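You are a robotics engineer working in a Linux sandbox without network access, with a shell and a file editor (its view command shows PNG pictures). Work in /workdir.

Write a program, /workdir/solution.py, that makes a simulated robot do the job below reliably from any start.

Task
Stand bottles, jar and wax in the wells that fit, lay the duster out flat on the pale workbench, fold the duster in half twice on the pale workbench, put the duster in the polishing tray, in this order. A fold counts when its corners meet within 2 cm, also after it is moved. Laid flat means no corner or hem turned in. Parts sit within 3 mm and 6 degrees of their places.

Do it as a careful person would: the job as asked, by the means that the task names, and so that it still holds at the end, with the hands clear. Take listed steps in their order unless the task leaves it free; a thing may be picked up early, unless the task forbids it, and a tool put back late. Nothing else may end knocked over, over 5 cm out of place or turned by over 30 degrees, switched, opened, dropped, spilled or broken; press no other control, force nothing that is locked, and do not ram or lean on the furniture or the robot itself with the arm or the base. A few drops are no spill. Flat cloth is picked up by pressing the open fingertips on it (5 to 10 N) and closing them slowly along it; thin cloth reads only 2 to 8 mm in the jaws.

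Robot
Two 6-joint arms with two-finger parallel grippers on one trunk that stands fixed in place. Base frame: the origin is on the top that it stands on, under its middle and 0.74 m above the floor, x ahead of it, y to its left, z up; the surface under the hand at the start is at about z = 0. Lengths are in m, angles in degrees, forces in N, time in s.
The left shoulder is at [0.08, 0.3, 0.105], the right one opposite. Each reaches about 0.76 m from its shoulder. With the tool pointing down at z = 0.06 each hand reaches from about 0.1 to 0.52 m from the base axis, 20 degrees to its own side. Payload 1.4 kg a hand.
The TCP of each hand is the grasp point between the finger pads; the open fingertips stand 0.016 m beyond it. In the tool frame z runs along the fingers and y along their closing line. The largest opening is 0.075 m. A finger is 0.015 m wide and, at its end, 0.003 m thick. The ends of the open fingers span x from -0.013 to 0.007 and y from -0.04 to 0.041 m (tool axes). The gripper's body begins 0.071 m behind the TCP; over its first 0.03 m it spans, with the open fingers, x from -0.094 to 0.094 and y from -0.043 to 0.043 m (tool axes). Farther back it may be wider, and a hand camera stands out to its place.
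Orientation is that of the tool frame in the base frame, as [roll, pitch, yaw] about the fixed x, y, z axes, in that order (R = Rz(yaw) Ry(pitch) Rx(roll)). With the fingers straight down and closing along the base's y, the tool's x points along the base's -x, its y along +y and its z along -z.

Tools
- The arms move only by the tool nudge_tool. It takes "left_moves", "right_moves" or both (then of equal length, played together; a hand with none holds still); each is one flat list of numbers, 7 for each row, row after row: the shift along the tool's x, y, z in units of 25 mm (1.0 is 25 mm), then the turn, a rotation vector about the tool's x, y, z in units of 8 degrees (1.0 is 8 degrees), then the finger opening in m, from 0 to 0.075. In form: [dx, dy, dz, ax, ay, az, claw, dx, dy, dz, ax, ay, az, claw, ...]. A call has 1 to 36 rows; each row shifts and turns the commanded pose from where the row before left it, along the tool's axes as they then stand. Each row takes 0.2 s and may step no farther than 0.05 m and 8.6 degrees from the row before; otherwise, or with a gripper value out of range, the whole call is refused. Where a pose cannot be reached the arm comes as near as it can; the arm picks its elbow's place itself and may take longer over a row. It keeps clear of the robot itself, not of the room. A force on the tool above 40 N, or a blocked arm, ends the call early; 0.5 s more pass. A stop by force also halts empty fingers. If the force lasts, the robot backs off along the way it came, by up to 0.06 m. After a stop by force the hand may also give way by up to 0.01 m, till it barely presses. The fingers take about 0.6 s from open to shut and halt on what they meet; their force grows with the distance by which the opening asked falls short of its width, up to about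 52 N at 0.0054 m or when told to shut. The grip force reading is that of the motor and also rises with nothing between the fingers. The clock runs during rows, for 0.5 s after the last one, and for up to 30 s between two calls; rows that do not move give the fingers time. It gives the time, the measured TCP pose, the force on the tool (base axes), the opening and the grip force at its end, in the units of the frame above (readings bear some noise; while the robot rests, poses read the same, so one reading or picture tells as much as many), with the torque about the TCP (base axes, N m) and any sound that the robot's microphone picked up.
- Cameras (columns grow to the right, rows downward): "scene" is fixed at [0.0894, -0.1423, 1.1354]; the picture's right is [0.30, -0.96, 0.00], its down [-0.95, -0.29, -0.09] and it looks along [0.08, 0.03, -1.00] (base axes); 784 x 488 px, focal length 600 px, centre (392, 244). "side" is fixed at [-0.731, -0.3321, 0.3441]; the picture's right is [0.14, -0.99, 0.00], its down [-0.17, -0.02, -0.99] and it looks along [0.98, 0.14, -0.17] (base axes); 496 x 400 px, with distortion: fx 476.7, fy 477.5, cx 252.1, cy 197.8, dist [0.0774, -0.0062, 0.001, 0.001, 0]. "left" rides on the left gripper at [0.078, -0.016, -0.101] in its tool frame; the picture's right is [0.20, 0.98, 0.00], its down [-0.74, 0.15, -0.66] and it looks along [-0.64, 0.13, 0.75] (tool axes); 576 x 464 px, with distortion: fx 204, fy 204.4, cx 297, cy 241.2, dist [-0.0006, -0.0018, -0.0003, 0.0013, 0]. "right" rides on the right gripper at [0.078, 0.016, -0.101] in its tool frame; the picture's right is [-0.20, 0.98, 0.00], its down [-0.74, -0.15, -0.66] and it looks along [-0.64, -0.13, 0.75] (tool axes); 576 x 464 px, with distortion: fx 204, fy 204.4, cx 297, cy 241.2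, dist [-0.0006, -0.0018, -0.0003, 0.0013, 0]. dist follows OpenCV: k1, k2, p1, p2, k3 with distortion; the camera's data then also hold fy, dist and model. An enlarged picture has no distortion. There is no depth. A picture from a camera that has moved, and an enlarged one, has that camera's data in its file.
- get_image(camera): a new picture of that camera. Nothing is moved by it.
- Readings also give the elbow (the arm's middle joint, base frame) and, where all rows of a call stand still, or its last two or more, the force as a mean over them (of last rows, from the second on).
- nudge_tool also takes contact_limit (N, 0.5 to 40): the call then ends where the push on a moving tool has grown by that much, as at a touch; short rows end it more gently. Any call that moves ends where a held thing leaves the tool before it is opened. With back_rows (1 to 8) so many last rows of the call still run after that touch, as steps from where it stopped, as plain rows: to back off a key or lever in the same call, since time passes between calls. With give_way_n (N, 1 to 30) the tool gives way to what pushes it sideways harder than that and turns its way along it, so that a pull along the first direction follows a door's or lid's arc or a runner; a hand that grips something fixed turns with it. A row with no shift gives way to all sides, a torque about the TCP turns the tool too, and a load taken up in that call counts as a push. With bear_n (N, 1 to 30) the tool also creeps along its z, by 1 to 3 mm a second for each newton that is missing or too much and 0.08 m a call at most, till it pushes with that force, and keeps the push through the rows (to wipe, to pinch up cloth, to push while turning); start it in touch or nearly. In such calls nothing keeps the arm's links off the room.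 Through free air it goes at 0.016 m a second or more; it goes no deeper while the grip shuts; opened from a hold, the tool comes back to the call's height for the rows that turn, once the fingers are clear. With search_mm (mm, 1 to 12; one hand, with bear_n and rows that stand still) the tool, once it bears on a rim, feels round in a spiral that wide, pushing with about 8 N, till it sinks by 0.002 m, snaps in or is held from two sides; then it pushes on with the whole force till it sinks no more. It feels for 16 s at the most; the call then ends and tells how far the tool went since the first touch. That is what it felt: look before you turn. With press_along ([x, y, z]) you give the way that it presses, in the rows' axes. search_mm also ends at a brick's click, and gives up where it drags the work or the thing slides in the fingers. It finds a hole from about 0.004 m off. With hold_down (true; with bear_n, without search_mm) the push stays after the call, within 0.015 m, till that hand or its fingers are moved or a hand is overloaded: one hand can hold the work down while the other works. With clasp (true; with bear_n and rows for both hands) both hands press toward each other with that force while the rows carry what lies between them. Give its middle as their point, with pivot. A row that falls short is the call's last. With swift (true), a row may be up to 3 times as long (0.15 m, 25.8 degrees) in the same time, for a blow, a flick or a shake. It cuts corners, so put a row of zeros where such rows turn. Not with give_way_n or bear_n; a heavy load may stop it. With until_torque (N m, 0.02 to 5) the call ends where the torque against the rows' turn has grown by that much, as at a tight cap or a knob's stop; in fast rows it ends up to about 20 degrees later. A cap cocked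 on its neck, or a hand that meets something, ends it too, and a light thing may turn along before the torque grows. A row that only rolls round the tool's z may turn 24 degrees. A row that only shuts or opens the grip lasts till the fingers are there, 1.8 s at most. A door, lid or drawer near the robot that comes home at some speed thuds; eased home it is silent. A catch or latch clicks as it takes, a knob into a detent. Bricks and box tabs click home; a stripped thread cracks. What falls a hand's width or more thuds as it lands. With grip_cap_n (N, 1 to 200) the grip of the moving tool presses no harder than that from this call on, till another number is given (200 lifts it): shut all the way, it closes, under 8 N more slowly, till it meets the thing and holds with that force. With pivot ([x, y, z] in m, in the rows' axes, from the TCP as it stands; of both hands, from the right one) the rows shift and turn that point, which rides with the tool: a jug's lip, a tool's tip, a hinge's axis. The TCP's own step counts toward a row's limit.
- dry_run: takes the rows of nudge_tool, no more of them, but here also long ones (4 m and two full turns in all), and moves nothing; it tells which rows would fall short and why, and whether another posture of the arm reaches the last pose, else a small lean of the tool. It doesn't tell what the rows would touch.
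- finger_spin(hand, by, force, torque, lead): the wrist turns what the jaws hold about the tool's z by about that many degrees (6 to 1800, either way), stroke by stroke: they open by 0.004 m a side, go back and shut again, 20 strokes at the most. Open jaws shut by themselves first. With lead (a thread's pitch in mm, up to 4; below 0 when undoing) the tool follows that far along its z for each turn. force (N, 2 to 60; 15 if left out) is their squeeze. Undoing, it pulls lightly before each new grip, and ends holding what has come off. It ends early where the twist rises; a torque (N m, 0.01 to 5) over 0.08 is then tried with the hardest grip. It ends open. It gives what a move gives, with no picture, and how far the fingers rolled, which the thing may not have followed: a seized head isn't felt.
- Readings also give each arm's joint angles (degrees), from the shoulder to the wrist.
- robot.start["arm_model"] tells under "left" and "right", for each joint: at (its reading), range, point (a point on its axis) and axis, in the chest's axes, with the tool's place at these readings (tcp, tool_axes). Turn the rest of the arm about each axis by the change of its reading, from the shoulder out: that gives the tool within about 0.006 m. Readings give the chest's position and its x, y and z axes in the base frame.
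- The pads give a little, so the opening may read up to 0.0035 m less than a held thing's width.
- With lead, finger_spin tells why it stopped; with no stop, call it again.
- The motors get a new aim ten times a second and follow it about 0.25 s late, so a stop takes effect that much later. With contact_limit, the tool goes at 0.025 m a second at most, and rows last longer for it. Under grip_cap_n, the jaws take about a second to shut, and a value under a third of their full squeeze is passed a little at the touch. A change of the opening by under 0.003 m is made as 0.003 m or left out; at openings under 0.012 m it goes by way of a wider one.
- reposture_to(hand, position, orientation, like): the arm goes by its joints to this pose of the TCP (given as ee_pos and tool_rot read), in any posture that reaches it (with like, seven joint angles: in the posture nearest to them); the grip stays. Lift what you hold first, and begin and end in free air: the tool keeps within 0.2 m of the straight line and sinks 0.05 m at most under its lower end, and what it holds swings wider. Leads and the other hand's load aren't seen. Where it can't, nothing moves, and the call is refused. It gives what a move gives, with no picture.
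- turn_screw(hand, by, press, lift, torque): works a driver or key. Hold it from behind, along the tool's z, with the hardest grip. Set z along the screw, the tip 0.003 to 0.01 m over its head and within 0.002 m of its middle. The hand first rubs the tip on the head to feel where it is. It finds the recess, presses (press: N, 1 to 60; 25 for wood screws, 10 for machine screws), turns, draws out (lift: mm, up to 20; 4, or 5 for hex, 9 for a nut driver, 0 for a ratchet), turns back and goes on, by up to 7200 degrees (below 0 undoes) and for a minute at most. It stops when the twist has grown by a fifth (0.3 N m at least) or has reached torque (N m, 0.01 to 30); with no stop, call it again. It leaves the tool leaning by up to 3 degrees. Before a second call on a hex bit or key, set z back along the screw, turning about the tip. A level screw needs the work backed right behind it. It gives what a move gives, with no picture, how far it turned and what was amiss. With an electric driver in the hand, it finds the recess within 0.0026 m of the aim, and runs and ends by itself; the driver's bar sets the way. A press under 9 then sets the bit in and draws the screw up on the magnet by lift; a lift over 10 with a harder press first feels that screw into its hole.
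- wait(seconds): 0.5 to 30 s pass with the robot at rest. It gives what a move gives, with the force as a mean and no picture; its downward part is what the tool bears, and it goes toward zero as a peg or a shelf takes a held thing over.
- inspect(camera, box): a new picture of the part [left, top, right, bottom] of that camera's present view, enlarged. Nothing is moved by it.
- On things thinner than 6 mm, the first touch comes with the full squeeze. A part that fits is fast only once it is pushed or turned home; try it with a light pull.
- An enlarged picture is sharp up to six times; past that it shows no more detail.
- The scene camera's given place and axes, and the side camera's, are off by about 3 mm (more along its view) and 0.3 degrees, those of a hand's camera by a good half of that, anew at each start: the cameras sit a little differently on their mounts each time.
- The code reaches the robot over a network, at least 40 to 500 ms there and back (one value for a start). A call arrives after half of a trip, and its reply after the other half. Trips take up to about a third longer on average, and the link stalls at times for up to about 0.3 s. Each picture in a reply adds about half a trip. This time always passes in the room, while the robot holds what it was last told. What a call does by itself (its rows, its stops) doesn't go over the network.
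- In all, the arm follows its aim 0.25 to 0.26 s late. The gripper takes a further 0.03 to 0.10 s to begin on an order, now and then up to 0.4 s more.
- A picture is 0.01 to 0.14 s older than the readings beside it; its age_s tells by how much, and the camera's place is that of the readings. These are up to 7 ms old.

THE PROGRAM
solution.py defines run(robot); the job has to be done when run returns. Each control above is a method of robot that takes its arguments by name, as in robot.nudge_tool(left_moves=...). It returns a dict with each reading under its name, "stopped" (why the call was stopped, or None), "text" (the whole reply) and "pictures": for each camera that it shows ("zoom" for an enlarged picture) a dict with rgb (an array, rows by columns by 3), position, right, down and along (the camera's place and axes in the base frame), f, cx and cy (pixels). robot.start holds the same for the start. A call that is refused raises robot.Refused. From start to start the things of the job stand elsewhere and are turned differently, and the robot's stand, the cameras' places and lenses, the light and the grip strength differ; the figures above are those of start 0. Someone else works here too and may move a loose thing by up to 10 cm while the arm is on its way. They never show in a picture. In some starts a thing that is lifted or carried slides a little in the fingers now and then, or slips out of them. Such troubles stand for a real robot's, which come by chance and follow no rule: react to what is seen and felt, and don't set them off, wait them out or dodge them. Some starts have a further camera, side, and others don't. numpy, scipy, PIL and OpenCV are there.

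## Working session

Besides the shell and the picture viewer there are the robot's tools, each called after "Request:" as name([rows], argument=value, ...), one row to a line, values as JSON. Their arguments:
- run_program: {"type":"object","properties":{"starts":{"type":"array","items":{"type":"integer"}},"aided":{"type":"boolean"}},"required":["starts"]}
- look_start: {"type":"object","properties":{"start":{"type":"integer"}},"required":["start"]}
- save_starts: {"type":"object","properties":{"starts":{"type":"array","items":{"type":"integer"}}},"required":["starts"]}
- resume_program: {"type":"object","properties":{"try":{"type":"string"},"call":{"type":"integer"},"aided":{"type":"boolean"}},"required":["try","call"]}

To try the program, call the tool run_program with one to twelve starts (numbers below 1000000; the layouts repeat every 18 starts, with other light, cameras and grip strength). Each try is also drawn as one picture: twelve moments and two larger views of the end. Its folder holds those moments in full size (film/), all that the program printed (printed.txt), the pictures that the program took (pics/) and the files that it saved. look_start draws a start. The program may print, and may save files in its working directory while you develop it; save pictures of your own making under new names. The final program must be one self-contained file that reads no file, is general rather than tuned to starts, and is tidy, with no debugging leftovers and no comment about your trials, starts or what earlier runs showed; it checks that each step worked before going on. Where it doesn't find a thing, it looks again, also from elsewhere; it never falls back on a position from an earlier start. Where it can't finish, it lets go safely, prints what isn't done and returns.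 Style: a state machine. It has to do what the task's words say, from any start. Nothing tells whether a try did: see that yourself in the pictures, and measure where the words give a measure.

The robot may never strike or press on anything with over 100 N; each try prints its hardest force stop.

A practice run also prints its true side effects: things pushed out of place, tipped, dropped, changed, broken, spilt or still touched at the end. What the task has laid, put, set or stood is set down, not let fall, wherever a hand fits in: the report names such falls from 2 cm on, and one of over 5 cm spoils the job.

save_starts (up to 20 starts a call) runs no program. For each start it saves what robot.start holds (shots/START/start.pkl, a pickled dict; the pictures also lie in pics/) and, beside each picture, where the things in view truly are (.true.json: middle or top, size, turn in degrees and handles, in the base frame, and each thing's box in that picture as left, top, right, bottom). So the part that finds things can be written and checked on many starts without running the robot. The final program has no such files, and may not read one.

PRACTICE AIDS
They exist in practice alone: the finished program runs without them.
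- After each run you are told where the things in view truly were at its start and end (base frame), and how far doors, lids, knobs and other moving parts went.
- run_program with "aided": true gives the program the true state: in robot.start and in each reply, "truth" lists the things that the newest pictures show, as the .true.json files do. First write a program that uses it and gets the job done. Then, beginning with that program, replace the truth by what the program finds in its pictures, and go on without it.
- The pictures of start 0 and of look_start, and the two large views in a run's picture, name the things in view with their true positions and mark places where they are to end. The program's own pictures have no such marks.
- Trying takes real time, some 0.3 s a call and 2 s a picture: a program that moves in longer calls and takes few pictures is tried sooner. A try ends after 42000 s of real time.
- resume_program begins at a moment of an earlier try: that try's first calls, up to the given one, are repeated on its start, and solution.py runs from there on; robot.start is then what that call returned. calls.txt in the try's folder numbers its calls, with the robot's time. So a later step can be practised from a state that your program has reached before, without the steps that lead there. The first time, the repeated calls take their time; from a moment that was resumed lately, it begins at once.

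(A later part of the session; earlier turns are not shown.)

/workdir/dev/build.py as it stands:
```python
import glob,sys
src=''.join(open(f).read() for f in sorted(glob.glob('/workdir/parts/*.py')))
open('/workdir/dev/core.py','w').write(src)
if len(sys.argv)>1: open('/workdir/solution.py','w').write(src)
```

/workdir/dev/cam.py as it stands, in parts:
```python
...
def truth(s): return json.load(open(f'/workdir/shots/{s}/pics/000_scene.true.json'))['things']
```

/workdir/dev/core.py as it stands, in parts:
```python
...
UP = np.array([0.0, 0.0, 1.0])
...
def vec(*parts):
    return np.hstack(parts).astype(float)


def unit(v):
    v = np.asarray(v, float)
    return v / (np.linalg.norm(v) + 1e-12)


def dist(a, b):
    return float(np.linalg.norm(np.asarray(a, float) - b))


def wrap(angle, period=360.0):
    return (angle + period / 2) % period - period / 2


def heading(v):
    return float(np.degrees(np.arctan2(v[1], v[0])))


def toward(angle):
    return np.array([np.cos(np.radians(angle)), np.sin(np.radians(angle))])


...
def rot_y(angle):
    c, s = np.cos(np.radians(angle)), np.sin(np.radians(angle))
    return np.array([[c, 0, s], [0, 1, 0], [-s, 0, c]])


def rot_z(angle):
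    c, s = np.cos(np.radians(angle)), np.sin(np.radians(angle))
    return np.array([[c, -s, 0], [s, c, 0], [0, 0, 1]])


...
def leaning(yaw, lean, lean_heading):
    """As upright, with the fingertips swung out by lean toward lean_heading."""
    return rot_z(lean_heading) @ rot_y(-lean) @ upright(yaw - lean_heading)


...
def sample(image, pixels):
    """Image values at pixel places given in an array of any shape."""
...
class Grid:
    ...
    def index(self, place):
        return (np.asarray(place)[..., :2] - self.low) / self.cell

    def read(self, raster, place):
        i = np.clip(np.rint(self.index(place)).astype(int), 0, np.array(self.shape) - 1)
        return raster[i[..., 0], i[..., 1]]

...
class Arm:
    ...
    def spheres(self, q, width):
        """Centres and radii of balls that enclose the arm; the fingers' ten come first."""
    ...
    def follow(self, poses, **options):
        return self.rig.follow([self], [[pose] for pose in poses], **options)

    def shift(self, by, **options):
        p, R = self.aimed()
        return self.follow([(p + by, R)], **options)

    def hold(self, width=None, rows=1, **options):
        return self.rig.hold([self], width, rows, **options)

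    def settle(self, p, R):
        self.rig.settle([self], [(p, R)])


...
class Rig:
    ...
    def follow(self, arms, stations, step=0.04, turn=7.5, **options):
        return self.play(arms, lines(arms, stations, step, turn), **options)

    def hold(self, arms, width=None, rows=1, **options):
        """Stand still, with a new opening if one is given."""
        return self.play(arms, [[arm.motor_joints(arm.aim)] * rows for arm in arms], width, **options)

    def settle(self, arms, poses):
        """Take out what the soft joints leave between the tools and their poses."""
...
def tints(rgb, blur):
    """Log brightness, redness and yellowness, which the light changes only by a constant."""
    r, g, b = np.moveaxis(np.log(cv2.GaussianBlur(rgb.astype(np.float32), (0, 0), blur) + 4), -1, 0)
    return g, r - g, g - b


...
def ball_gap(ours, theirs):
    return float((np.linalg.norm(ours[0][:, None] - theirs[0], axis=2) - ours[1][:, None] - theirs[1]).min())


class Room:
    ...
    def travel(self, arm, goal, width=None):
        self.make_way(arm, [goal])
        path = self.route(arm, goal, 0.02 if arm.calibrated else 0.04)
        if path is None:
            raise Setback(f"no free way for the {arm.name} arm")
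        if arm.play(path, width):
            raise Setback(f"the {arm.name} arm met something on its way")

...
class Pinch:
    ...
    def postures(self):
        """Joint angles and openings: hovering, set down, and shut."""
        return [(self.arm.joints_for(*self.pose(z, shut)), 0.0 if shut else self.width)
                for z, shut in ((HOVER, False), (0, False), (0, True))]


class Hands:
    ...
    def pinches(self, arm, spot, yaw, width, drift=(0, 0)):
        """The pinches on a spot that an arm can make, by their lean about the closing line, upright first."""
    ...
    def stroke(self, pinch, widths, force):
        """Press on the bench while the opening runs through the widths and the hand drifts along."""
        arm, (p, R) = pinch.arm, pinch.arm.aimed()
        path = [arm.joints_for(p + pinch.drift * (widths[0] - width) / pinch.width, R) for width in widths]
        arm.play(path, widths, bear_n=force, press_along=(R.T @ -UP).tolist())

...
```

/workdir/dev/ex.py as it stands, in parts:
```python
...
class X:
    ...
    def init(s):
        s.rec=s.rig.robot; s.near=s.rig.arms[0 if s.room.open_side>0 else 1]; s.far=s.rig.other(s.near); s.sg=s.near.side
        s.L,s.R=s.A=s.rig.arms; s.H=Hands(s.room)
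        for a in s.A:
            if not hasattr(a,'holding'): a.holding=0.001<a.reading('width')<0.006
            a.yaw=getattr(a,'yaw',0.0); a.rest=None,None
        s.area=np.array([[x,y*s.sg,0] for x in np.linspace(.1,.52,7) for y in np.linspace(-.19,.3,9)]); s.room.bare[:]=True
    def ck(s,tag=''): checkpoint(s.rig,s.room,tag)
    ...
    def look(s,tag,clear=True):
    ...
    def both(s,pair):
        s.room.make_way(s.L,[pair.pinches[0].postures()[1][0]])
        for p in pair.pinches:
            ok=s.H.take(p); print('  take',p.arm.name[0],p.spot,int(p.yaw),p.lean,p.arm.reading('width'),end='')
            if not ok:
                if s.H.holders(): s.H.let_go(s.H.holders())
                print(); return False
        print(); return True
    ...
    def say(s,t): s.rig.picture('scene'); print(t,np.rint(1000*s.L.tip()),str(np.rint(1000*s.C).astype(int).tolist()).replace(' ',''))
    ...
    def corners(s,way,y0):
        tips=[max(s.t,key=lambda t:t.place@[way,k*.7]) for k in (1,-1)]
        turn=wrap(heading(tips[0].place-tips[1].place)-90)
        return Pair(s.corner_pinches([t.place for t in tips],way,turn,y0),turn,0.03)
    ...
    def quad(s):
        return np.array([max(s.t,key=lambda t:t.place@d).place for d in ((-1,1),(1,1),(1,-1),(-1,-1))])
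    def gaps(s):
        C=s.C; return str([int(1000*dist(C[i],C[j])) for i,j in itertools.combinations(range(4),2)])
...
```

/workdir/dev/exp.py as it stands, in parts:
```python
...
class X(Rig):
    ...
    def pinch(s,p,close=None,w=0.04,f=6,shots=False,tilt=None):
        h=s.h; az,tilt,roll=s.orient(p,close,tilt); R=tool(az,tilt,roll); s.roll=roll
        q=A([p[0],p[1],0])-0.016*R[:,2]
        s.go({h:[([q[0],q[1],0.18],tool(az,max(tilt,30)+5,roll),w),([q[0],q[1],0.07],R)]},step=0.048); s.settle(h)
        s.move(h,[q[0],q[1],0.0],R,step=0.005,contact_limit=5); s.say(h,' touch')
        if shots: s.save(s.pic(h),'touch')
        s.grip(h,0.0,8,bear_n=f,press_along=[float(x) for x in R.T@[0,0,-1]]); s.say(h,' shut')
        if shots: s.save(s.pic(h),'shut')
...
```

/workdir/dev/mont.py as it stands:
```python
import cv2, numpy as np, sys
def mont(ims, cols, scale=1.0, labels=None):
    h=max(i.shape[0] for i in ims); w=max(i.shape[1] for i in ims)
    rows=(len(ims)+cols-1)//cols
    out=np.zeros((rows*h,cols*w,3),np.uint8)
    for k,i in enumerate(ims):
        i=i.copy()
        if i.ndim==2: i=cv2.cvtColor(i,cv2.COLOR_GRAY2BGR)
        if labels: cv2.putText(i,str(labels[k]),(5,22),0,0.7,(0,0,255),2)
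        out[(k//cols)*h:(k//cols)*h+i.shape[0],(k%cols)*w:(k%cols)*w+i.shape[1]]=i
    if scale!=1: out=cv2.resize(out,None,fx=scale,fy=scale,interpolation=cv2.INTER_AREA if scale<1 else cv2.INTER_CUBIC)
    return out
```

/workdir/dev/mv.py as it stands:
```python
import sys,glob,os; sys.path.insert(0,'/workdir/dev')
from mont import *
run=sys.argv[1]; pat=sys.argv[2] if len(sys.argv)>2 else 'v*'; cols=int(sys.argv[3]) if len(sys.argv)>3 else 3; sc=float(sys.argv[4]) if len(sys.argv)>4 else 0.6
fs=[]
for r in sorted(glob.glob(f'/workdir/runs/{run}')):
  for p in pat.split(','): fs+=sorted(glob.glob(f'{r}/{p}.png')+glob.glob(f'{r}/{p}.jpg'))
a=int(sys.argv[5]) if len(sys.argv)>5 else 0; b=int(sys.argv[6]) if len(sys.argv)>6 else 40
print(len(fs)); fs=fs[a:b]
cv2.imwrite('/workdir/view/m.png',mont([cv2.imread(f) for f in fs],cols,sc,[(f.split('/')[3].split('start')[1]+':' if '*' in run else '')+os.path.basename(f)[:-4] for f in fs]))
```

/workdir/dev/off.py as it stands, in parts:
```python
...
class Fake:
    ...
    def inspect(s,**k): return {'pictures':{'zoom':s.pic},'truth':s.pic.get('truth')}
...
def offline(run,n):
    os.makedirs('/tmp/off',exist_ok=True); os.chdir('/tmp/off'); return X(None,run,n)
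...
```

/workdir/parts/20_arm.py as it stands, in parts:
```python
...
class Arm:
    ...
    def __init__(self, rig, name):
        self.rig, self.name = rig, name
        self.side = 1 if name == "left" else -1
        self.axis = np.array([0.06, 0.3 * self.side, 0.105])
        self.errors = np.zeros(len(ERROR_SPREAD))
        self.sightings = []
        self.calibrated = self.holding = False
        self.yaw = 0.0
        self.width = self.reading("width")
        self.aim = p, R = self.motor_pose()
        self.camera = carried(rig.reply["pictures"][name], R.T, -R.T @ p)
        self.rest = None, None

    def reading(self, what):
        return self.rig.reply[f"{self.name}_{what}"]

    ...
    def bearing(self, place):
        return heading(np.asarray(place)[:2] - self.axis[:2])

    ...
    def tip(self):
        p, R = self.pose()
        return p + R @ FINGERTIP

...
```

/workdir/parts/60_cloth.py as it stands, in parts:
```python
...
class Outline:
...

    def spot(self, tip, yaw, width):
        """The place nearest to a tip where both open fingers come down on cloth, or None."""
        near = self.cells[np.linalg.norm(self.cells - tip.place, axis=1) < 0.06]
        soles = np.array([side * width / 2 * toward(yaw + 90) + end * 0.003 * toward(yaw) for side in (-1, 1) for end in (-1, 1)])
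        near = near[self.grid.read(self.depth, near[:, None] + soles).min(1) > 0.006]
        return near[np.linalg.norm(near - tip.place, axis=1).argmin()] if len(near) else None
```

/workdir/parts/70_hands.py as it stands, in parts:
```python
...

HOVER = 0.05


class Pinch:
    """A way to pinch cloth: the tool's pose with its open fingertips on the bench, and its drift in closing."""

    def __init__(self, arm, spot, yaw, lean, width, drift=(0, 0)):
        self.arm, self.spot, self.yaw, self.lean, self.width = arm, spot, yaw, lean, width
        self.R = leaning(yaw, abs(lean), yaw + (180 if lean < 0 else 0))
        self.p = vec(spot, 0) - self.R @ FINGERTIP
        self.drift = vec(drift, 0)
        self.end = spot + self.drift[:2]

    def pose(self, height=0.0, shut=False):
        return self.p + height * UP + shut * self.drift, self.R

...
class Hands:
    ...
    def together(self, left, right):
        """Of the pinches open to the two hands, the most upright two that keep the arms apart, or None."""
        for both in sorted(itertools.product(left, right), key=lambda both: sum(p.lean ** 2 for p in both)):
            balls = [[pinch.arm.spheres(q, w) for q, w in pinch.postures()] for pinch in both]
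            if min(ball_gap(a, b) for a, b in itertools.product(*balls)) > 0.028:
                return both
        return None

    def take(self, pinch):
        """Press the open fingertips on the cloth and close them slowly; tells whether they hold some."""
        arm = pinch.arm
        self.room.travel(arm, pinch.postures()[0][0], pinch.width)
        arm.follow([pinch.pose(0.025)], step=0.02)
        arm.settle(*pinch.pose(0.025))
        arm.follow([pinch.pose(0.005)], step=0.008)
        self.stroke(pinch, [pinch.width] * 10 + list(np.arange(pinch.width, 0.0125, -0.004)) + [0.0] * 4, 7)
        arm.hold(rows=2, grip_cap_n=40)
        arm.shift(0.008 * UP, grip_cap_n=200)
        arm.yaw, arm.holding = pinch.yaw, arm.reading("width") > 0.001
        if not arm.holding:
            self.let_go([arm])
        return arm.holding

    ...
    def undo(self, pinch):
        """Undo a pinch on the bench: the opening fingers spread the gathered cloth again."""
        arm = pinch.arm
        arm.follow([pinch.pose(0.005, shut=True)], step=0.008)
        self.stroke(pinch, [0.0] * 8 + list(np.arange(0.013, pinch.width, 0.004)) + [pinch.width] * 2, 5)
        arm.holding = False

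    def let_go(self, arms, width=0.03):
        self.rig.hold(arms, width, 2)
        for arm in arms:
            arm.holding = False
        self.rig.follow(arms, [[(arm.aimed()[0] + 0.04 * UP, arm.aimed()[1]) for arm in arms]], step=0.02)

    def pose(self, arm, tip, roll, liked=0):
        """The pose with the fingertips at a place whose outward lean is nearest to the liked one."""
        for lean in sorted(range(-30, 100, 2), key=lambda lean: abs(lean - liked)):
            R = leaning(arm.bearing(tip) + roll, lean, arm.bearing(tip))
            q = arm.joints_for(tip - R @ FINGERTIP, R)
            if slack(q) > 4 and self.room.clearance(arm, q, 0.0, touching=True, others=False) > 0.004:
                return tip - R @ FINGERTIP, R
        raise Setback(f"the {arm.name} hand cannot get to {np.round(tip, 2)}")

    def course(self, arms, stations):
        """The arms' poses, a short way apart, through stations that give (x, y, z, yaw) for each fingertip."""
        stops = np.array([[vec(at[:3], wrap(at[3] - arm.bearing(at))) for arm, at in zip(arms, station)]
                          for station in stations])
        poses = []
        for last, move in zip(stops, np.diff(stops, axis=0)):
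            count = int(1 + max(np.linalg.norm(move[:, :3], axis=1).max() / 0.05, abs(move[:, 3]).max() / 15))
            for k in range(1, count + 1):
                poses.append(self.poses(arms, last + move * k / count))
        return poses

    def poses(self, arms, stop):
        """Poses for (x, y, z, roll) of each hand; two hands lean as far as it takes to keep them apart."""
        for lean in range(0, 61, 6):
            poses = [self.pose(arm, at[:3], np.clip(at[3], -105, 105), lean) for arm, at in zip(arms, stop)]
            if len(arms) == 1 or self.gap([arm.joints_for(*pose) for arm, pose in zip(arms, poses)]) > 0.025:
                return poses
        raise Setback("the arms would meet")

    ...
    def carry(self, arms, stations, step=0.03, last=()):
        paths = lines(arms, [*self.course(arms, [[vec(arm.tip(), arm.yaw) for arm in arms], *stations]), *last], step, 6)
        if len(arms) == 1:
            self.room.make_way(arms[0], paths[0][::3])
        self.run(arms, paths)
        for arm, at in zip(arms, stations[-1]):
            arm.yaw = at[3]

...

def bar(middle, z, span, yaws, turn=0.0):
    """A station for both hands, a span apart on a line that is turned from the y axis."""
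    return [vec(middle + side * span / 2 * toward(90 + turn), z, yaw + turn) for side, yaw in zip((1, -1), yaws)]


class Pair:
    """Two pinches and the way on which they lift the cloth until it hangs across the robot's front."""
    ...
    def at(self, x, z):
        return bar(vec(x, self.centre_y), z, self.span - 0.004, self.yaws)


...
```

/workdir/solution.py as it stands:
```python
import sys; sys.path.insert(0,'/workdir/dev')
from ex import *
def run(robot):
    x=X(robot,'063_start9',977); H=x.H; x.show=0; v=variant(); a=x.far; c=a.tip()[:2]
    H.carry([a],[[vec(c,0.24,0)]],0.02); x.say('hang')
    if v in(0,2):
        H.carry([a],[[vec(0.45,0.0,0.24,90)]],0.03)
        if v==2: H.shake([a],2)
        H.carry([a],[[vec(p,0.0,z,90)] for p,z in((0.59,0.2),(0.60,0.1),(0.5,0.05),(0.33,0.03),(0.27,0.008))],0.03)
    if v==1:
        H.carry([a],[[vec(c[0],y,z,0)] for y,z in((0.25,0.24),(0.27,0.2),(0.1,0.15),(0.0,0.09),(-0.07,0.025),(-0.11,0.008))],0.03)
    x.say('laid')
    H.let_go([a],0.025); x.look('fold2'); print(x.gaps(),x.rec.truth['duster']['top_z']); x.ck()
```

Request:
resume_program(try="063_start9", call=977, aided=true)

```text
start 9: the program ran to its end; ended at 1768 s after 9 calls; force stops 0; side effects: none; picture: runs/065_start9/film.png
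truly, at the start (base frame, m): polishing tray middle [0.243, -0.012, 0.014], turned 29.0 degrees; shellac bottle middle [0.284, 0.028, 0.054], turned 29.0 degrees; oil bottle middle [0.244, -0.119, 0.046], turned 29.0 degrees; pumice jar middle [0.323, -0.065, 0.034], turned 29.0 degrees; wax stick middle [0.201, -0.029, 0.044], turned 29.0 degrees; duster middle [0.294, 0.571, 0.017], its own corners [[0.241, 0.458, 0.001], [0.215, 0.587, 0.001], [0.411, 0.645, 0.001], [0.406, 0.59, 0.001]], 27% lying open; pale workbench top [0.16, 0.345, 0.0], turned -90.0 degrees; polishing tray top [0.26, -0.043, 0.006], turned 29.0 degrees
truly, at the end (base frame, m): polishing tray middle [0.274, -0.292, 0.014], turned 89.0 degrees; shellac bottle middle [0.259, -0.237, 0.054], turned 89.0 degrees; oil bottle middle [0.368, -0.343, 0.046], turned 89.0 degrees; pumice jar middle [0.359, -0.248, 0.034], turned 89.0 degrees; wax stick middle [0.268, -0.337, 0.044], turned 89.0 degrees; duster middle [0.308, -0.035, 0.007], its own corners [[0.296, 0.064, 0.005], [0.34, 0.08, 0.001], [0.376, 0.066, 0.007], [0.377, 0.048, 0.001]], 26% lying open; pale workbench top [0.16, 0.345, 0.0], turned -90.0 degrees; polishing tray top [0.31, -0.292, 0.006], turned 89.0 degrees; yellow plug middle [0.385, 0.753, 0.007], turned 90.0 degrees
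variant 1
hang [293. 342. 195.] [[361,5,52],[347,49,52],[367,41,65],[374,-9,80]]
laid [266. 417. 194.] [[297,64,7],[340,79,1],[376,65,7],[377,48,1]]
986 fold2 [[296,64,5],[340,80,1],[376,66,7],[377,48,1]] 0.26 0.25 
[46, 80, 82, 39, 48, 19] 0.023
CK 986  t=1768
```

```bash
cd /workdir; python3 dev/mv.py '06[45]_start9' 'o*' 4 0.9
```

```text
2
```

View /workdir/view/m.png

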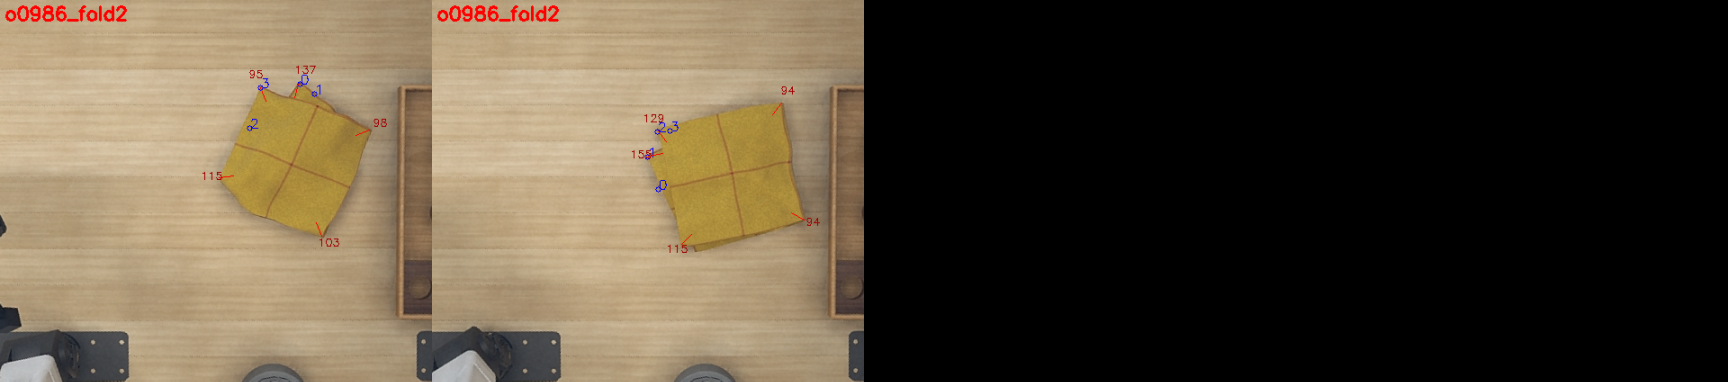

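```bash
cd /workdir
cat > /tmp/a.py <<'EOF'
import sys; sys.path.insert(0,'/workdir/dev')
from off import *
x=offline('063_start9',968); H=x.H
for c in ((0.25,0.03),(0.32,0.03),(0.25,0.15),(0.32,0.15),(0.32,-0.05)):
  print(c)
  for turn in (-90,-60,-45,-30,0,30,45,60,90):
    sp=[vec(c)+a.side*0.075*toward(turn+90) for a in x.A]
    P=[[p for f in(-90,90) for p in H.pinches(a,s,wrap(turn+f),0.05)] for a,s in zip(x.A,sp)]
    B=[[[p.arm.spheres(q,w) for q,w in p.postures()] for p in ps] for ps in P]
    res=[(min(ball_gap(u,v) for u in a for v in b),p,q) for p,a in zip(P[0],B[0]) for q,b in zip(P[1],B[1])]
    if not res: print('  ',turn,'none'); continue
    g,p,q=max(res,key=lambda r:r[0]); ok=[r for r in res if r[0]>0.028]
    s=''
    if ok: g2,p2,q2=min(ok,key=lambda r:r[1].lean**2+r[2].lean**2); s=f'least lean {p2.yaw},{p2.lean} {q2.yaw},{q2.lean}'
    print('  ',turn,'%.3f'%g,p.yaw,p.lean,q.yaw,q.lean,s)
EOF
time python3 /tmp/a.py
```

```text
(0.25, 0.03)
   -90 -0.006 0.0 10 -180.0 10 
   -60 0.072 30.0 -25 30.0 40 least lean 30.0,-25 30.0,15
   -45 0.079 -135.0 35 45.0 40 least lean -135.0,20 45.0,25
   -30 0.079 -120.0 40 60.0 35 least lean -120.0,20 60.0,25
   0 0.071 -90.0 40 90.0 30 least lean -90.0,30 90.0,15
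   30 0.072 -60.0 40 -60.0 -25 least lean -60.0,20 120.0,25
   45 0.088 -45.0 40 135.0 40 least lean -45.0,20 -45.0,-25
   60 0.063 -30.0 40 150.0 25 least lean -30.0,20 150.0,25
   90 -0.009 -180.0 -10 0.0 15 
(0.32, 0.03)
   -90 0.013 0.0 0 0.0 40 
   -60 0.037 30.0 -10 30.0 40 least lean 30.0,-10 30.0,35
   -45 0.072 45.0 -25 45.0 40 least lean -135.0,20 45.0,25
   -30 0.079 -120.0 40 60.0 35 least lean -120.0,20 60.0,25
   0 0.071 -90.0 40 90.0 30 least lean -90.0,20 90.0,25
   30 0.072 -60.0 40 -60.0 -25 least lean -60.0,20 120.0,25
   45 0.072 -45.0 40 -45.0 -25 least lean -45.0,20 135.0,25
   60 0.035 -30.0 40 150.0 5 least lean -30.0,40 150.0,5
   90 -0.008 0.0 40 0.0 10 
(0.25, 0.15)
   -90 -0.014 0.0 0 0.0 20 
   -60 0.072 30.0 -25 30.0 40 least lean 30.0,-20 30.0,25
   -45 0.072 45.0 -25 45.0 40 least lean 45.0,-20 45.0,25
   -30 0.072 60.0 -25 60.0 40 least lean -120.0,20 60.0,25
   0 0.088 -90.0 40 90.0 40 least lean -90.0,20 90.0,25
   30 0.079 -60.0 35 120.0 40 least lean -60.0,20 -60.0,-25
   45 -0.008 -45.0 0 135.0 40 
   60 none
   90 -0.015 0.0 35 0.0 40 
(0.32, 0.15)
   -90 -0.008 0.0 30 -180.0 -25 
   -60 0.048 30.0 -15 30.0 40 least lean 30.0,-15 30.0,30
   -45 0.060 45.0 -20 45.0 40 least lean 45.0,-20 45.0,25
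   -30 0.072 60.0 -25 60.0 40 least lean 60.0,-20 60.0,25
   0 0.088 -90.0 40 90.0 40 least lean -90.0,20 90.0,25
   30 0.088 -60.0 40 120.0 40 least lean -60.0,20 -60.0,-25
   45 none
   60 none
   90 -0.019 0.0 40 0.0 40 
(0.32, -0.05)
   -90 -0.008 0.0 10 0.0 40 
   -60 0.027 -150.0 5 30.0 35 
   -45 0.055 45.0 -25 45.0 30 least lean -135.0,20 45.0,25
   -30 0.071 -120.0 40 60.0 30 least lean -120.0,20 60.0,25
   0 0.071 -90.0 40 90.0 30 least lean -90.0,20 90.0,25
   30 0.071 -60.0 40 120.0 30 least lean -60.0,20 120.0,25
   45 0.056 -45.0 40 135.0 20 least lean -45.0,25 135.0,20
   60 0.037 -30.0 40 -30.0 -10 least lean -30.0,35 -30.0,-10
   90 0.010 0.0 40 0.0 0 
real	0m5.104s
user	0m5.074s
sys	0m0.087s
```

```bash
cd /workdir; python3 - <<'EOF'
import re
f='parts/70_hands.py'; s=open(f).read()
s=s.replace('''HOVER = 0.05

''','''HOVER = 0.05


def attitude(yaw, lean):
    """Tool axes for a yaw and a lean about the closing line, which keeps the two fingertips level."""
    return leaning(yaw, lean, yaw)

''')
s=s.replace("self.R = leaning(yaw, abs(lean), yaw + (180 if lean < 0 else 0))","self.R = attitude(yaw, lean)")
s=s.replace('''        arm.yaw, arm.holding = pinch.yaw, arm.reading("width") > 0.001''','''        arm.attitude, arm.holding = (pinch.yaw, pinch.lean), arm.reading("width") > 0.001''')
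s=s.replace('''    def pose(self, arm, tip, roll, liked=0):
        """The pose with the fingertips at a place whose outward lean is nearest to the liked one."""
        for lean in sorted(range(-30, 100, 2), key=lambda lean: abs(lean - liked)):
            R = leaning(arm.bearing(tip) + roll, lean, arm.bearing(tip))
''','''    def pose(self, arm, tip, roll, lean, liked=0):
        """The pose with the fingertips at a place whose outward pitch is nearest to the liked one."""
        for pitch in sorted(range(-30, 100, 2), key=lambda pitch: abs(pitch - liked)):
            R = rot_z(arm.bearing(tip)) @ rot_y(-pitch) @ attitude(roll, lean)
''')
s=s.replace("through stations that give (x, y, z, yaw) for each fingertip","through stations that give (x, y, z, yaw, lean) for each fingertip")
s=s.replace("vec(at[:3], wrap(at[3] - arm.bearing(at)))","vec(at[:3], wrap(at[3] - arm.bearing(at)), at[4])")
s=s.replace('''        """Poses for (x, y, z, roll) of each hand; two hands lean as far as it takes to keep them apart."""
        for lean in range(0, 61, 6):
            poses = [self.pose(arm, at[:3], np.clip(at[3], -105, 105), lean) for arm, at in zip(arms, stop)]''','''        """Poses for (x, y, z, roll, lean) of each hand; two hands pitch as far as it takes to keep them apart."""
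        for pitch in range(0, 61, 6):
            poses = [self.pose(arm, at[:3], np.clip(at[3], -105, 105), at[4], pitch) for arm, at in zip(arms, stop)]''')
s=s.replace("vec(arm.tip(), arm.yaw)","vec(arm.tip(), arm.attitude)").replace("arm.yaw = at[3]","arm.attitude = at[3:]")
s=s.replace('''def bar(middle, z, span, yaws, turn=0.0):''','''def bar(middle, z, span, yaws, turn=0.0, leans=(0, 0)):''')
s=s.replace('''z, yaw + turn) for side, yaw in zip((1, -1), yaws)]''','''z, yaw + turn, lean)
            for side, yaw, lean in zip((1, -1), yaws, leans)]''')
open(f,'w').write(s)
f='parts/20_arm.py'; s=open(f).read(); s=s.replace("self.yaw = 0.0","self.attitude = 0.0, 0.0"); open(f,'w').write(s)
f='parts/50_slide.py'; s=open(f).read(); s=s.replace("leaning(yaw, abs(lean), yaw + (180 if lean < 0 else 0))","leaning(yaw, lean, yaw)"); open(f,'w').write(s)
f='parts/60_cloth.py'; s=open(f).read()
s=s.replace('''    def spot(self''','''    def corners(self):
        """The four tips nearest to the corners of the enclosing rectangle, in their order round it, or None."""
        box, tips = cv2.boxPoints(cv2.minAreaRect(self.rim.astype(np.float32))), self.tips()
        found = [min(tips, key=lambda tip: dist(tip.place, corner), default=None) for corner in box]
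        return found if len(set(found)) == 4 else None

    def on_check_line(self, place, along):
        """The place moved sideways onto the red line that runs near it for some way along a direction."""
        offsets, across = np.arange(-0.014, 0.0141, 0.0005), toward(heading(along) + 90)
        places = place + offsets[:, None, None] * across + np.linspace(-0.005, 0.025, 15)[:, None] * along
        redness = sample(tints(self.rgb, 0.8)[1], self.grid.index(places)[..., ::-1] + 0.5).mean(1)
        return place + offsets[redness.argmax()] * across

    def spot(self''')
open(f,'w').write(s)
f='dev/ex.py'; s=open(f).read(); s=s.replace("a.yaw=getattr(a,'yaw',0.0);","a.attitude=getattr(a,'attitude',(getattr(a,'yaw',0.0),0));"); open(f,'w').write(s)
EOF
python3 dev/build.py
cat > solution.py <<'EOF'
import sys; sys.path.insert(0,'/workdir/dev')
from ex import *
def fold_pick(x,ends,inset=0.015,w=0.05):
    d=unit(ends[0]-ends[1]); sp=[x.o.on_check_line(e+k*inset*d,k*d) for e,k in zip(ends,(-1,1))]
    turn=wrap(heading(sp[0]-sp[1])-90); print('ends',*ends,*sp,turn)
    P=x.H.together(*[list(x.H.pinches(a,p,turn-a.side*90,w)) for a,p in zip(x.A,sp)])
    return Pair(P,turn,0.03)
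def run(robot):
    x=X(robot,'062_start9',943); H=x.H; x.show=0; x.look('0')
    q=x.quad(); pair=fold_pick(x,[(q[0]+q[1])/2,(q[2]+q[3])/2]); P=pair.pinches
    if not x.both(pair): x.look('fail'); return
    mid=(P[0].spot+P[1].spot)/2; span=pair.span+0.008
    H.carry(x.A,[bar(mid,0.19,span,(-90,90),pair.turn)],0.02); x.say('hang'); x.ck()
    end=vec(0.26,0.0)
    H.carry(x.A,[bar(end+d*toward(45),z,span,(-90,90),45) for d,z in((0.29,0.19),(0.3,0.16),(0.12,0.07),(0.05,0.025),(0,0.008))],0.03)
    H.let_go(x.A,0.02); x.look('fold1'); print(x.gaps(),x.rec.truth['duster']['top_z']); x.ck()
    q=[t.place for t in x.o.corners()]; k=int(dist(q[0],q[1])<dist(q[1],q[2]))
    m=sorted([(q[k]+q[k+1])/2,(q[k+2]+q[(k+3)%4])/2],key=lambda p:-p[1])
    pair=fold_pick(x,m); P=pair.pinches
    if not x.both(pair): x.look('fail'); return
    x.ck()
    mid=(P[0].spot+P[1].spot)/2; span=pair.span+0.004; leans=[p.lean for p in P]
    H.carry(x.A,[bar(mid,0.19,span,(-90,90),pair.turn,leans)],0.02); x.say('hang'); x.ck()
    H.carry(x.A,[bar(vec(a,0.12),z,span,(-90,90),0,(25,25)) for a,z in((0.59,0.19),(0.60,0.1),(0.5,0.05),(0.33,0.03),(0.25,0.008))],0.03)
    H.let_go(x.A,0.02); x.look('fold2'); print(x.gaps(),x.rec.truth['duster']['top_z']); x.ck()
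EOF
cat > /tmp/a.py <<'EOF'
import sys; sys.path.insert(0,'/workdir/dev')
from off import *
x=offline('062_start9',943); H=x.H
def t(name,st):
    try:
        ps=H.course(x.A,st); print(name,'ok',[[int(np.degrees(np.arccos(-R[2,2]))) for p,R in s] for s in ps[::2]])
    except Setback as e: print(name,e)
end=vec(0.26,0)
t('f1',[bar(vec(.31,.03),.19,.33,(-90,90))]+[bar(end+d*toward(45),z,.33,(-90,90),45) for d,z in((0.29,0.19),(0.3,0.16),(0.12,0.07),(0.05,0.025),(0,0.008))])
t('f2',[bar(vec(.31,.05),z,.15,(-90,90),-45,(20,25)) for z in(.01,.19)]+[bar(vec(a,0.12),z,.15,(-90,90),0,(25,25)) for a,z in((0.59,0.19),(0.60,0.1),(0.5,0.05),(0.33,0.03),(0.25,0.008))])
EOF
python3 /tmp/a.py
```

```text
f1 ok [[15, 15], [15, 19], [15, 25], [15, 40], [10, 46], [0, 27], [0, 11], [0, 0], [0, 0]]
f2 ok [[19, 25], [20, 25], [26, 30], [28, 30], [33, 38], [37, 53], [31, 46], [25, 35], [25, 25], [25, 25], [25, 25]]
```

Request:
resume_program(try="062_start9", call=943, aided=true)

```text
start 9: the program ran to its end; ended at 1799 s after 53 calls; force stops 0; side effects: none; picture: runs/066_start9/film.png
truly, at the start (base frame, m): polishing tray middle [0.243, -0.012, 0.014], turned 29.0 degrees; shellac bottle middle [0.284, 0.028, 0.054], turned 29.0 degrees; oil bottle middle [0.244, -0.119, 0.046], turned 29.0 degrees; pumice jar middle [0.323, -0.065, 0.034], turned 29.0 degrees; wax stick middle [0.201, -0.029, 0.044], turned 29.0 degrees; duster middle [0.294, 0.571, 0.017], its own corners [[0.241, 0.458, 0.001], [0.215, 0.587, 0.001], [0.411, 0.645, 0.001], [0.406, 0.59, 0.001]], 27% lying open; pale workbench top [0.16, 0.345, 0.0], turned -90.0 degrees; polishing tray top [0.26, -0.043, 0.006], turned 29.0 degrees
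truly, at the end (base frame, m): polishing tray middle [0.274, -0.292, 0.014], turned 89.0 degrees; shellac bottle middle [0.259, -0.237, 0.054], turned 89.0 degrees; oil bottle middle [0.368, -0.343, 0.046], turned 89.0 degrees; pumice jar middle [0.359, -0.248, 0.034], turned 89.0 degrees; wax stick middle [0.268, -0.337, 0.044], turned 89.0 degrees; duster middle [0.317, 0.1, 0.011], its own corners [[0.457, 0.087, 0.004], [0.301, 0.099, 0.001], [0.379, 0.197, 0.001], [0.408, 0.189, 0.001]], 28% lying open; pale workbench top [0.16, 0.345, 0.0], turned -90.0 degrees; polishing tray top [0.31, -0.292, 0.006], turned 89.0 degrees
944 0 [[129,-147,1],[137,208,10],[491,204,5],[487,-146,1]] 1.0 0.99 
ends [0.317 0.208] [ 0.311 -0.143] [0.317 0.193] [ 0.315 -0.128] -0.40726820133193087
  take l [0.317 0.193] -90 0 0.0019  take r [ 0.315 -0.128] 89 0 0.0019
hang [318. 195. 185.] [[300,-151,31],[299,200,30],[326,205,27],[303,-137,40]]
CK 964  t=1717
970 fold1 [[499,-13,1],[243,238,1],[244,239,7],[495,-7,1]] 0.52 0.50 
[358, 358, 7, 6, 351, 351] 0.01
CK 970  t=1735
ends [0.374 0.114] [ 0.251 -0.011] [0.361 0.105] [0.26 0.  ] -44.01263571750579
  take l [0.361 0.105] -134 20 0.0019  take r [0.26 0.  ] 45 30 0.0019
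CK 987  t=1778
hang [362. 106. 185.] [[349,46,1],[260,84,1],[355,122,25],[364,104,37]]
CK 989  t=1781
996 fold2 [[457,87,4],[301,99,1],[379,197,1],[408,189,1]] 0.28 0.26 
[156, 134, 113, 125, 139, 30] 0.036
CK 996  t=1798
```

```bash
cd /workdir; python3 dev/mv.py '066_start9' 'o*' 4 0.9
```

```text
3
```

View /workdir/view/m.png

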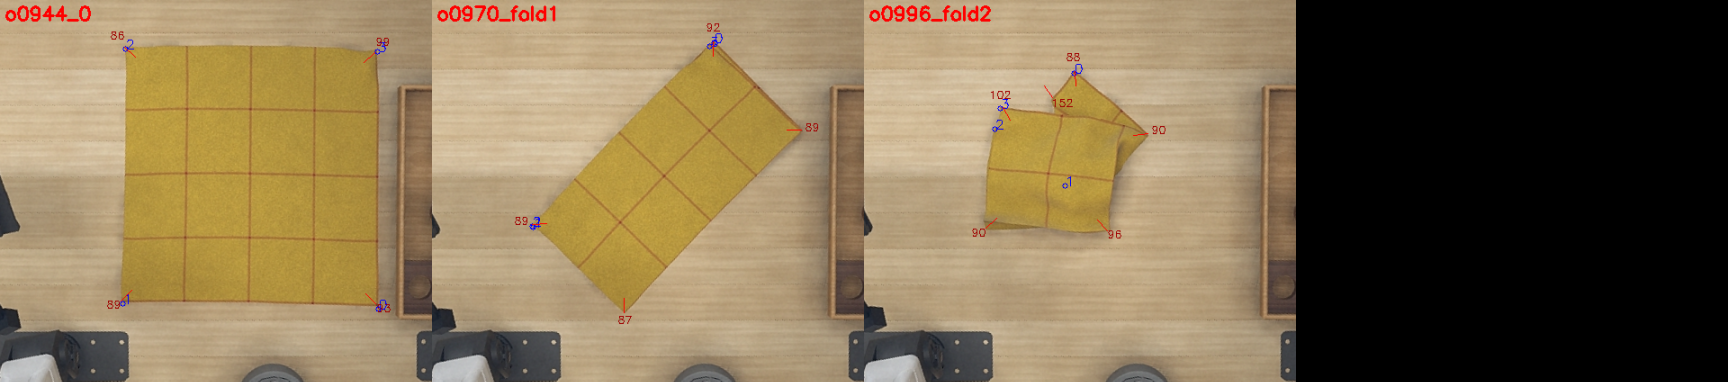

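```bash
cd /workdir; sed -i 's/def take(self, pinch):/def take(self, pinch, force=7):/; s/+ \[0.0\] \* 4, 7)/+ [0.0] * 4, force)/' parts/70_hands.py; python3 dev/build.py
cat > solution.py <<'EOF'
import sys; sys.path.insert(0,'/workdir/dev')
from ex import *
def run(robot):
    x=X(robot,'066_start9',970); H=x.H; x.show=0
    for k,(w,inset,force,lean) in enumerate([(.065,.015,7,20),(.075,.015,7,20),(.06,.015,10,20),(.06,.025,7,20),(.06,.015,7,0),(.06,.015,4,20)]):
        x.look('s%d'%k); q=[t.place for t in x.o.corners()]; j=int(dist(q[0],q[1])<dist(q[1],q[2]))
        m=sorted([(q[j]+q[j+1])/2,(q[j+2]+q[(j+3)%4])/2],key=lambda p:-p[1]); d=unit(m[0]-m[1]); turn=wrap(heading(d)-90)
        for a,e in zip(x.A,m):
            off=[0,.07,-.07][k%3]*toward(turn)
            p=next(p for p in H.pinches(a,e-a.side*inset*d+off,turn-a.side*90,w) if p.lean>=lean)
            ok=H.take(p,force); w0=a.reading('width'); a.shift(0.02*UP); print(a.name,w,inset,force,p.lean,w0,a.reading('width'))
            if ok: H.undo(p); a.shift(0.04*UP)
    x.look('end')
EOF
python3 dev/off.py | tail -3
```

```text
left 0.075 0.015 7 20 0.0019 0.0019
right 0.075 0.015 7 20 0.0019 0.0019
1019 s2 [[499,-13,1],[243,238,1],[244,239,7],[495,-7,1]] 0.52 0.50 Traceback (most recent call last):
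  File "/workdir/dev/off.py", line 31, in <module>
    g={}; exec(open('/workdir/solution.py').read(),g); g['run'](None)
                                                       ~~~~~~~~^^^^^^
  File "<string>", line 10, in run
StopIteration
```

```bash
cd /workdir; sed -i 's/p=next(p for p in H.pinches(a,e-a.side\*inset\*d+off,turn-a.side\*90,w) if p.lean>=lean)/p=min(H.pinches(a,e-a.side*inset*d+off,turn-a.side*90,w),key=lambda p:abs(p.lean-lean),default=None)\n            if p is None: continue/' solution.py; python3 dev/off.py | tail -3
```

```text
left 0.06 0.015 4 15 0.0019 0.0019
right 0.06 0.015 4 20 0.0019 0.0019
1115 end [[499,-13,1],[243,238,1],[244,239,7],[495,-7,1]] 0.52 0.50 
```

Request:
resume_program(try="066_start9", call=970, aided=true)

```text
start 9: the program ran to its end; ended at 2132 s after 173 calls; force stops 0; side effects: none; picture: runs/067_start9/film.png
truly, at the start (base frame, m): polishing tray middle [0.243, -0.012, 0.014], turned 29.0 degrees; shellac bottle middle [0.284, 0.028, 0.054], turned 29.0 degrees; oil bottle middle [0.244, -0.119, 0.046], turned 29.0 degrees; pumice jar middle [0.323, -0.065, 0.034], turned 29.0 degrees; wax stick middle [0.201, -0.029, 0.044], turned 29.0 degrees; duster middle [0.294, 0.571, 0.017], its own corners [[0.241, 0.458, 0.001], [0.215, 0.587, 0.001], [0.411, 0.645, 0.001], [0.406, 0.59, 0.001]], 27% lying open; pale workbench top [0.16, 0.345, 0.0], turned -90.0 degrees; polishing tray top [0.26, -0.043, 0.006], turned 29.0 degrees
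truly, at the end (base frame, m): polishing tray middle [0.274, -0.292, 0.014], turned 89.0 degrees; shellac bottle middle [0.259, -0.237, 0.054], turned 89.0 degrees; oil bottle middle [0.368, -0.343, 0.046], turned 89.0 degrees; pumice jar middle [0.359, -0.248, 0.034], turned 89.0 degrees; wax stick middle [0.268, -0.337, 0.044], turned 89.0 degrees; duster middle [0.333, 0.034, 0.005], its own corners [[0.517, -0.018, 0.001], [0.259, 0.206, 0.001], [0.277, 0.195, 0.006], [0.494, 0.006, 0.001]], 47% lying open; pale workbench top [0.16, 0.345, 0.0], turned -90.0 degrees; polishing tray top [0.31, -0.292, 0.006], turned 89.0 degrees
971 s0 [[499,-13,1],[243,238,1],[244,239,7],[495,-7,1]] 0.52 0.50 
left 0.065 0.015 7 20 0.0032 0.0032
   !991 stopped in row 13 (right hand): the held thing left the tool; the commanded pose is now the measured one
right 0.065 0.015 7 20 0.0301 0.0301
999 s1 [[500,8,1],[260,241,1],[259,243,6],[487,33,1]] 0.5 0.47 
left 0.075 0.015 7 15 0.0026 0.0022
right 0.075 0.015 7 20 0.0022 0.0022
1027 s2 [[510,-9,1],[268,222,1],[277,219,6],[489,17,1]] 0.47 0.45 
left 0.06 0.015 10 15 0.0019 0.0019
right 0.06 0.015 10 20 0.0022 0.0022
1055 s3 [[507,-9,1],[267,231,1],[274,226,6],[487,16,1]] 0.49 0.46 
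left 0.06 0.025 7 20 0.0029 0.0029
right 0.06 0.025 7 20 0.0026 0.0026
1084 s4 [[497,-16,1],[270,217,1],[286,205,6],[480,8,1]] 0.45 0.43 
left 0.06 0.015 7 0 0.0019 0.0019
right 0.06 0.015 7 0 0.0016 0.0016
1114 s5 [[517,-38,1],[265,202,1],[282,191,5],[495,-11,1]] 0.47 0.44 
left 0.06 0.015 4 20 0.0099 0.0099
right 0.06 0.015 4 20 0.0013 0.0013
1143 end [[517,-18,1],[259,206,1],[277,195,6],[494,6,1]] 0.47 0.45
```

```bash
cd /workdir; python3 dev/mv.py '067_start9' 'o*' 4 0.8
```

```text
7
```

View /workdir/view/m.png

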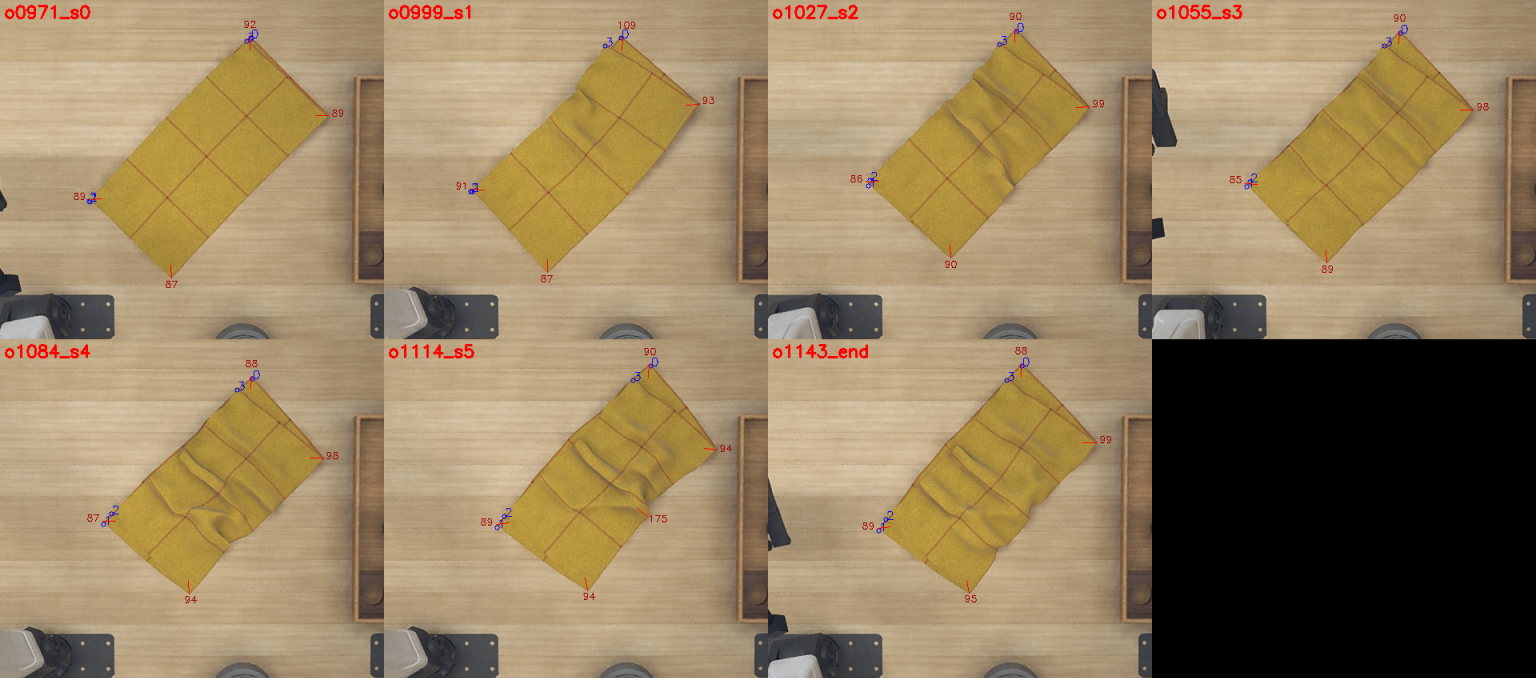

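```bash
cd /workdir; ls -l --time-style=full-iso runs/067_start9/o* runs/067_start9/solution.py| awk '{print $7,$9}'
cat > solution.py <<'EOF'
import sys; sys.path.insert(0,'/workdir/dev')
from ex import *
def zoom(x,a,tag,box=(200,130,400,290)):
    c=x.rec.inspect(camera=a.name,box=list(box))['pictures']['zoom']; cv2.imwrite(f'z{x.rec.n:04d}_{tag}.png',cv2.resize(c['rgb'][...,::-1],(400,320)))
def run(robot):
    x=X(robot,'066_start9',970); H=x.H; x.show=0; a=x.L
    for k,(w,inset,force,off) in enumerate([(.05,.015,7,0.01),(.07,.015,7,-.11),(.06,.015,14,.11)]):
        x.look('s%d'%k); q=[t.place for t in x.o.corners()]; j=int(dist(q[0],q[1])<dist(q[1],q[2]))
        m=sorted([(q[j]+q[j+1])/2,(q[j+2]+q[(j+3)%4])/2],key=lambda p:-p[1]); d=unit(m[0]-m[1]); turn=wrap(heading(d)-90)
        p=min(H.pinches(a,m[0]-inset*d+off*toward(turn),turn-90,w),key=lambda p:abs(p.lean-20))
        x.room.travel(a,p.postures()[0][0],w); a.follow([p.pose(0.025)],step=0.02); a.settle(*p.pose(0.025)); a.follow([p.pose(0.005)],step=0.008)
        H.stroke(p,[w]*10+list(np.arange(w,w-0.017,-0.004)),force); zoom(x,a,'a')
        H.stroke(p,list(np.arange(w-0.02,0.0125,-0.004)),force); zoom(x,a,'b')
        H.stroke(p,[0.0]*4,force); a.hold(rows=2,grip_cap_n=40); a.shift(0.008*UP,grip_cap_n=200); zoom(x,a,'c%d'%(1e4*a.reading('width')))
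        a.shift(0.03*UP); zoom(x,a,'d'); a.shift(-0.03*UP); H.let_go([a])
EOF
python3 dev/off.py | tail -3
```

```text
05:58:40.562700034 runs/067_start9/o0971_s0.png
06:01:06.622707016 runs/067_start9/o0999_s1.png
06:05:19.066719085 runs/067_start9/o1027_s2.png
06:08:11.634727335 runs/067_start9/o1055_s3.png
06:13:11.874741688 runs/067_start9/o1084_s4.png
06:17:44.406754717 runs/067_start9/o1114_s5.png
06:20:12.978761819 runs/067_start9/o1143_end.png
05:55:29.221884541 runs/067_start9/solution.py
971 s0 [[499,-13,1],[243,238,1],[244,239,7],[495,-7,1]] 0.52 0.50 
989 s1 [[499,-13,1],[243,238,1],[244,239,7],[495,-7,1]] 0.52 0.50 
1007 s2 [[499,-13,1],[243,238,1],[244,239,7],[495,-7,1]] 0.52 0.50 
```

Request:
resume_program(try="066_start9", call=970, aided=true)

```text
start 9: the program ran to its end; ended at 1823 s after 60 calls; force stops 0; side effects: none; picture: runs/068_start9/film.png
truly, at the start (base frame, m): polishing tray middle [0.243, -0.012, 0.014], turned 29.0 degrees; shellac bottle middle [0.284, 0.028, 0.054], turned 29.0 degrees; oil bottle middle [0.244, -0.119, 0.046], turned 29.0 degrees; pumice jar middle [0.323, -0.065, 0.034], turned 29.0 degrees; wax stick middle [0.201, -0.029, 0.044], turned 29.0 degrees; duster middle [0.294, 0.571, 0.017], its own corners [[0.241, 0.458, 0.001], [0.215, 0.587, 0.001], [0.411, 0.645, 0.001], [0.406, 0.59, 0.001]], 27% lying open; pale workbench top [0.16, 0.345, 0.0], turned -90.0 degrees; polishing tray top [0.26, -0.043, 0.006], turned 29.0 degrees
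truly, at the end (base frame, m): polishing tray middle [0.274, -0.292, 0.014], turned 89.0 degrees; shellac bottle middle [0.259, -0.237, 0.054], turned 89.0 degrees; oil bottle middle [0.368, -0.343, 0.046], turned 89.0 degrees; pumice jar middle [0.359, -0.248, 0.034], turned 89.0 degrees; wax stick middle [0.268, -0.337, 0.044], turned 89.0 degrees; duster middle [0.328, 0.068, 0.004], its own corners [[0.499, 0.018, 0.001], [0.267, 0.244, 0.001], [0.283, 0.232, 0.005], [0.483, 0.039, 0.005]], 48% lying open; pale workbench top [0.16, 0.345, 0.0], turned -90.0 degrees; polishing tray top [0.31, -0.292, 0.006], turned 89.0 degrees
971 s0 [[499,-13,1],[243,238,1],[244,239,7],[495,-7,1]] 0.52 0.50 
992 s1 [[500,-6,1],[254,237,1],[267,236,6],[484,35,1]] 0.5 0.47 
1011 s2 [[500,7,1],[276,232,1],[293,218,1],[486,45,1]] 0.49 0.46
```

```bash
cd /workdir; python3 dev/mv.py '068_start9' 'z*' 4 1
```

```text
12
```

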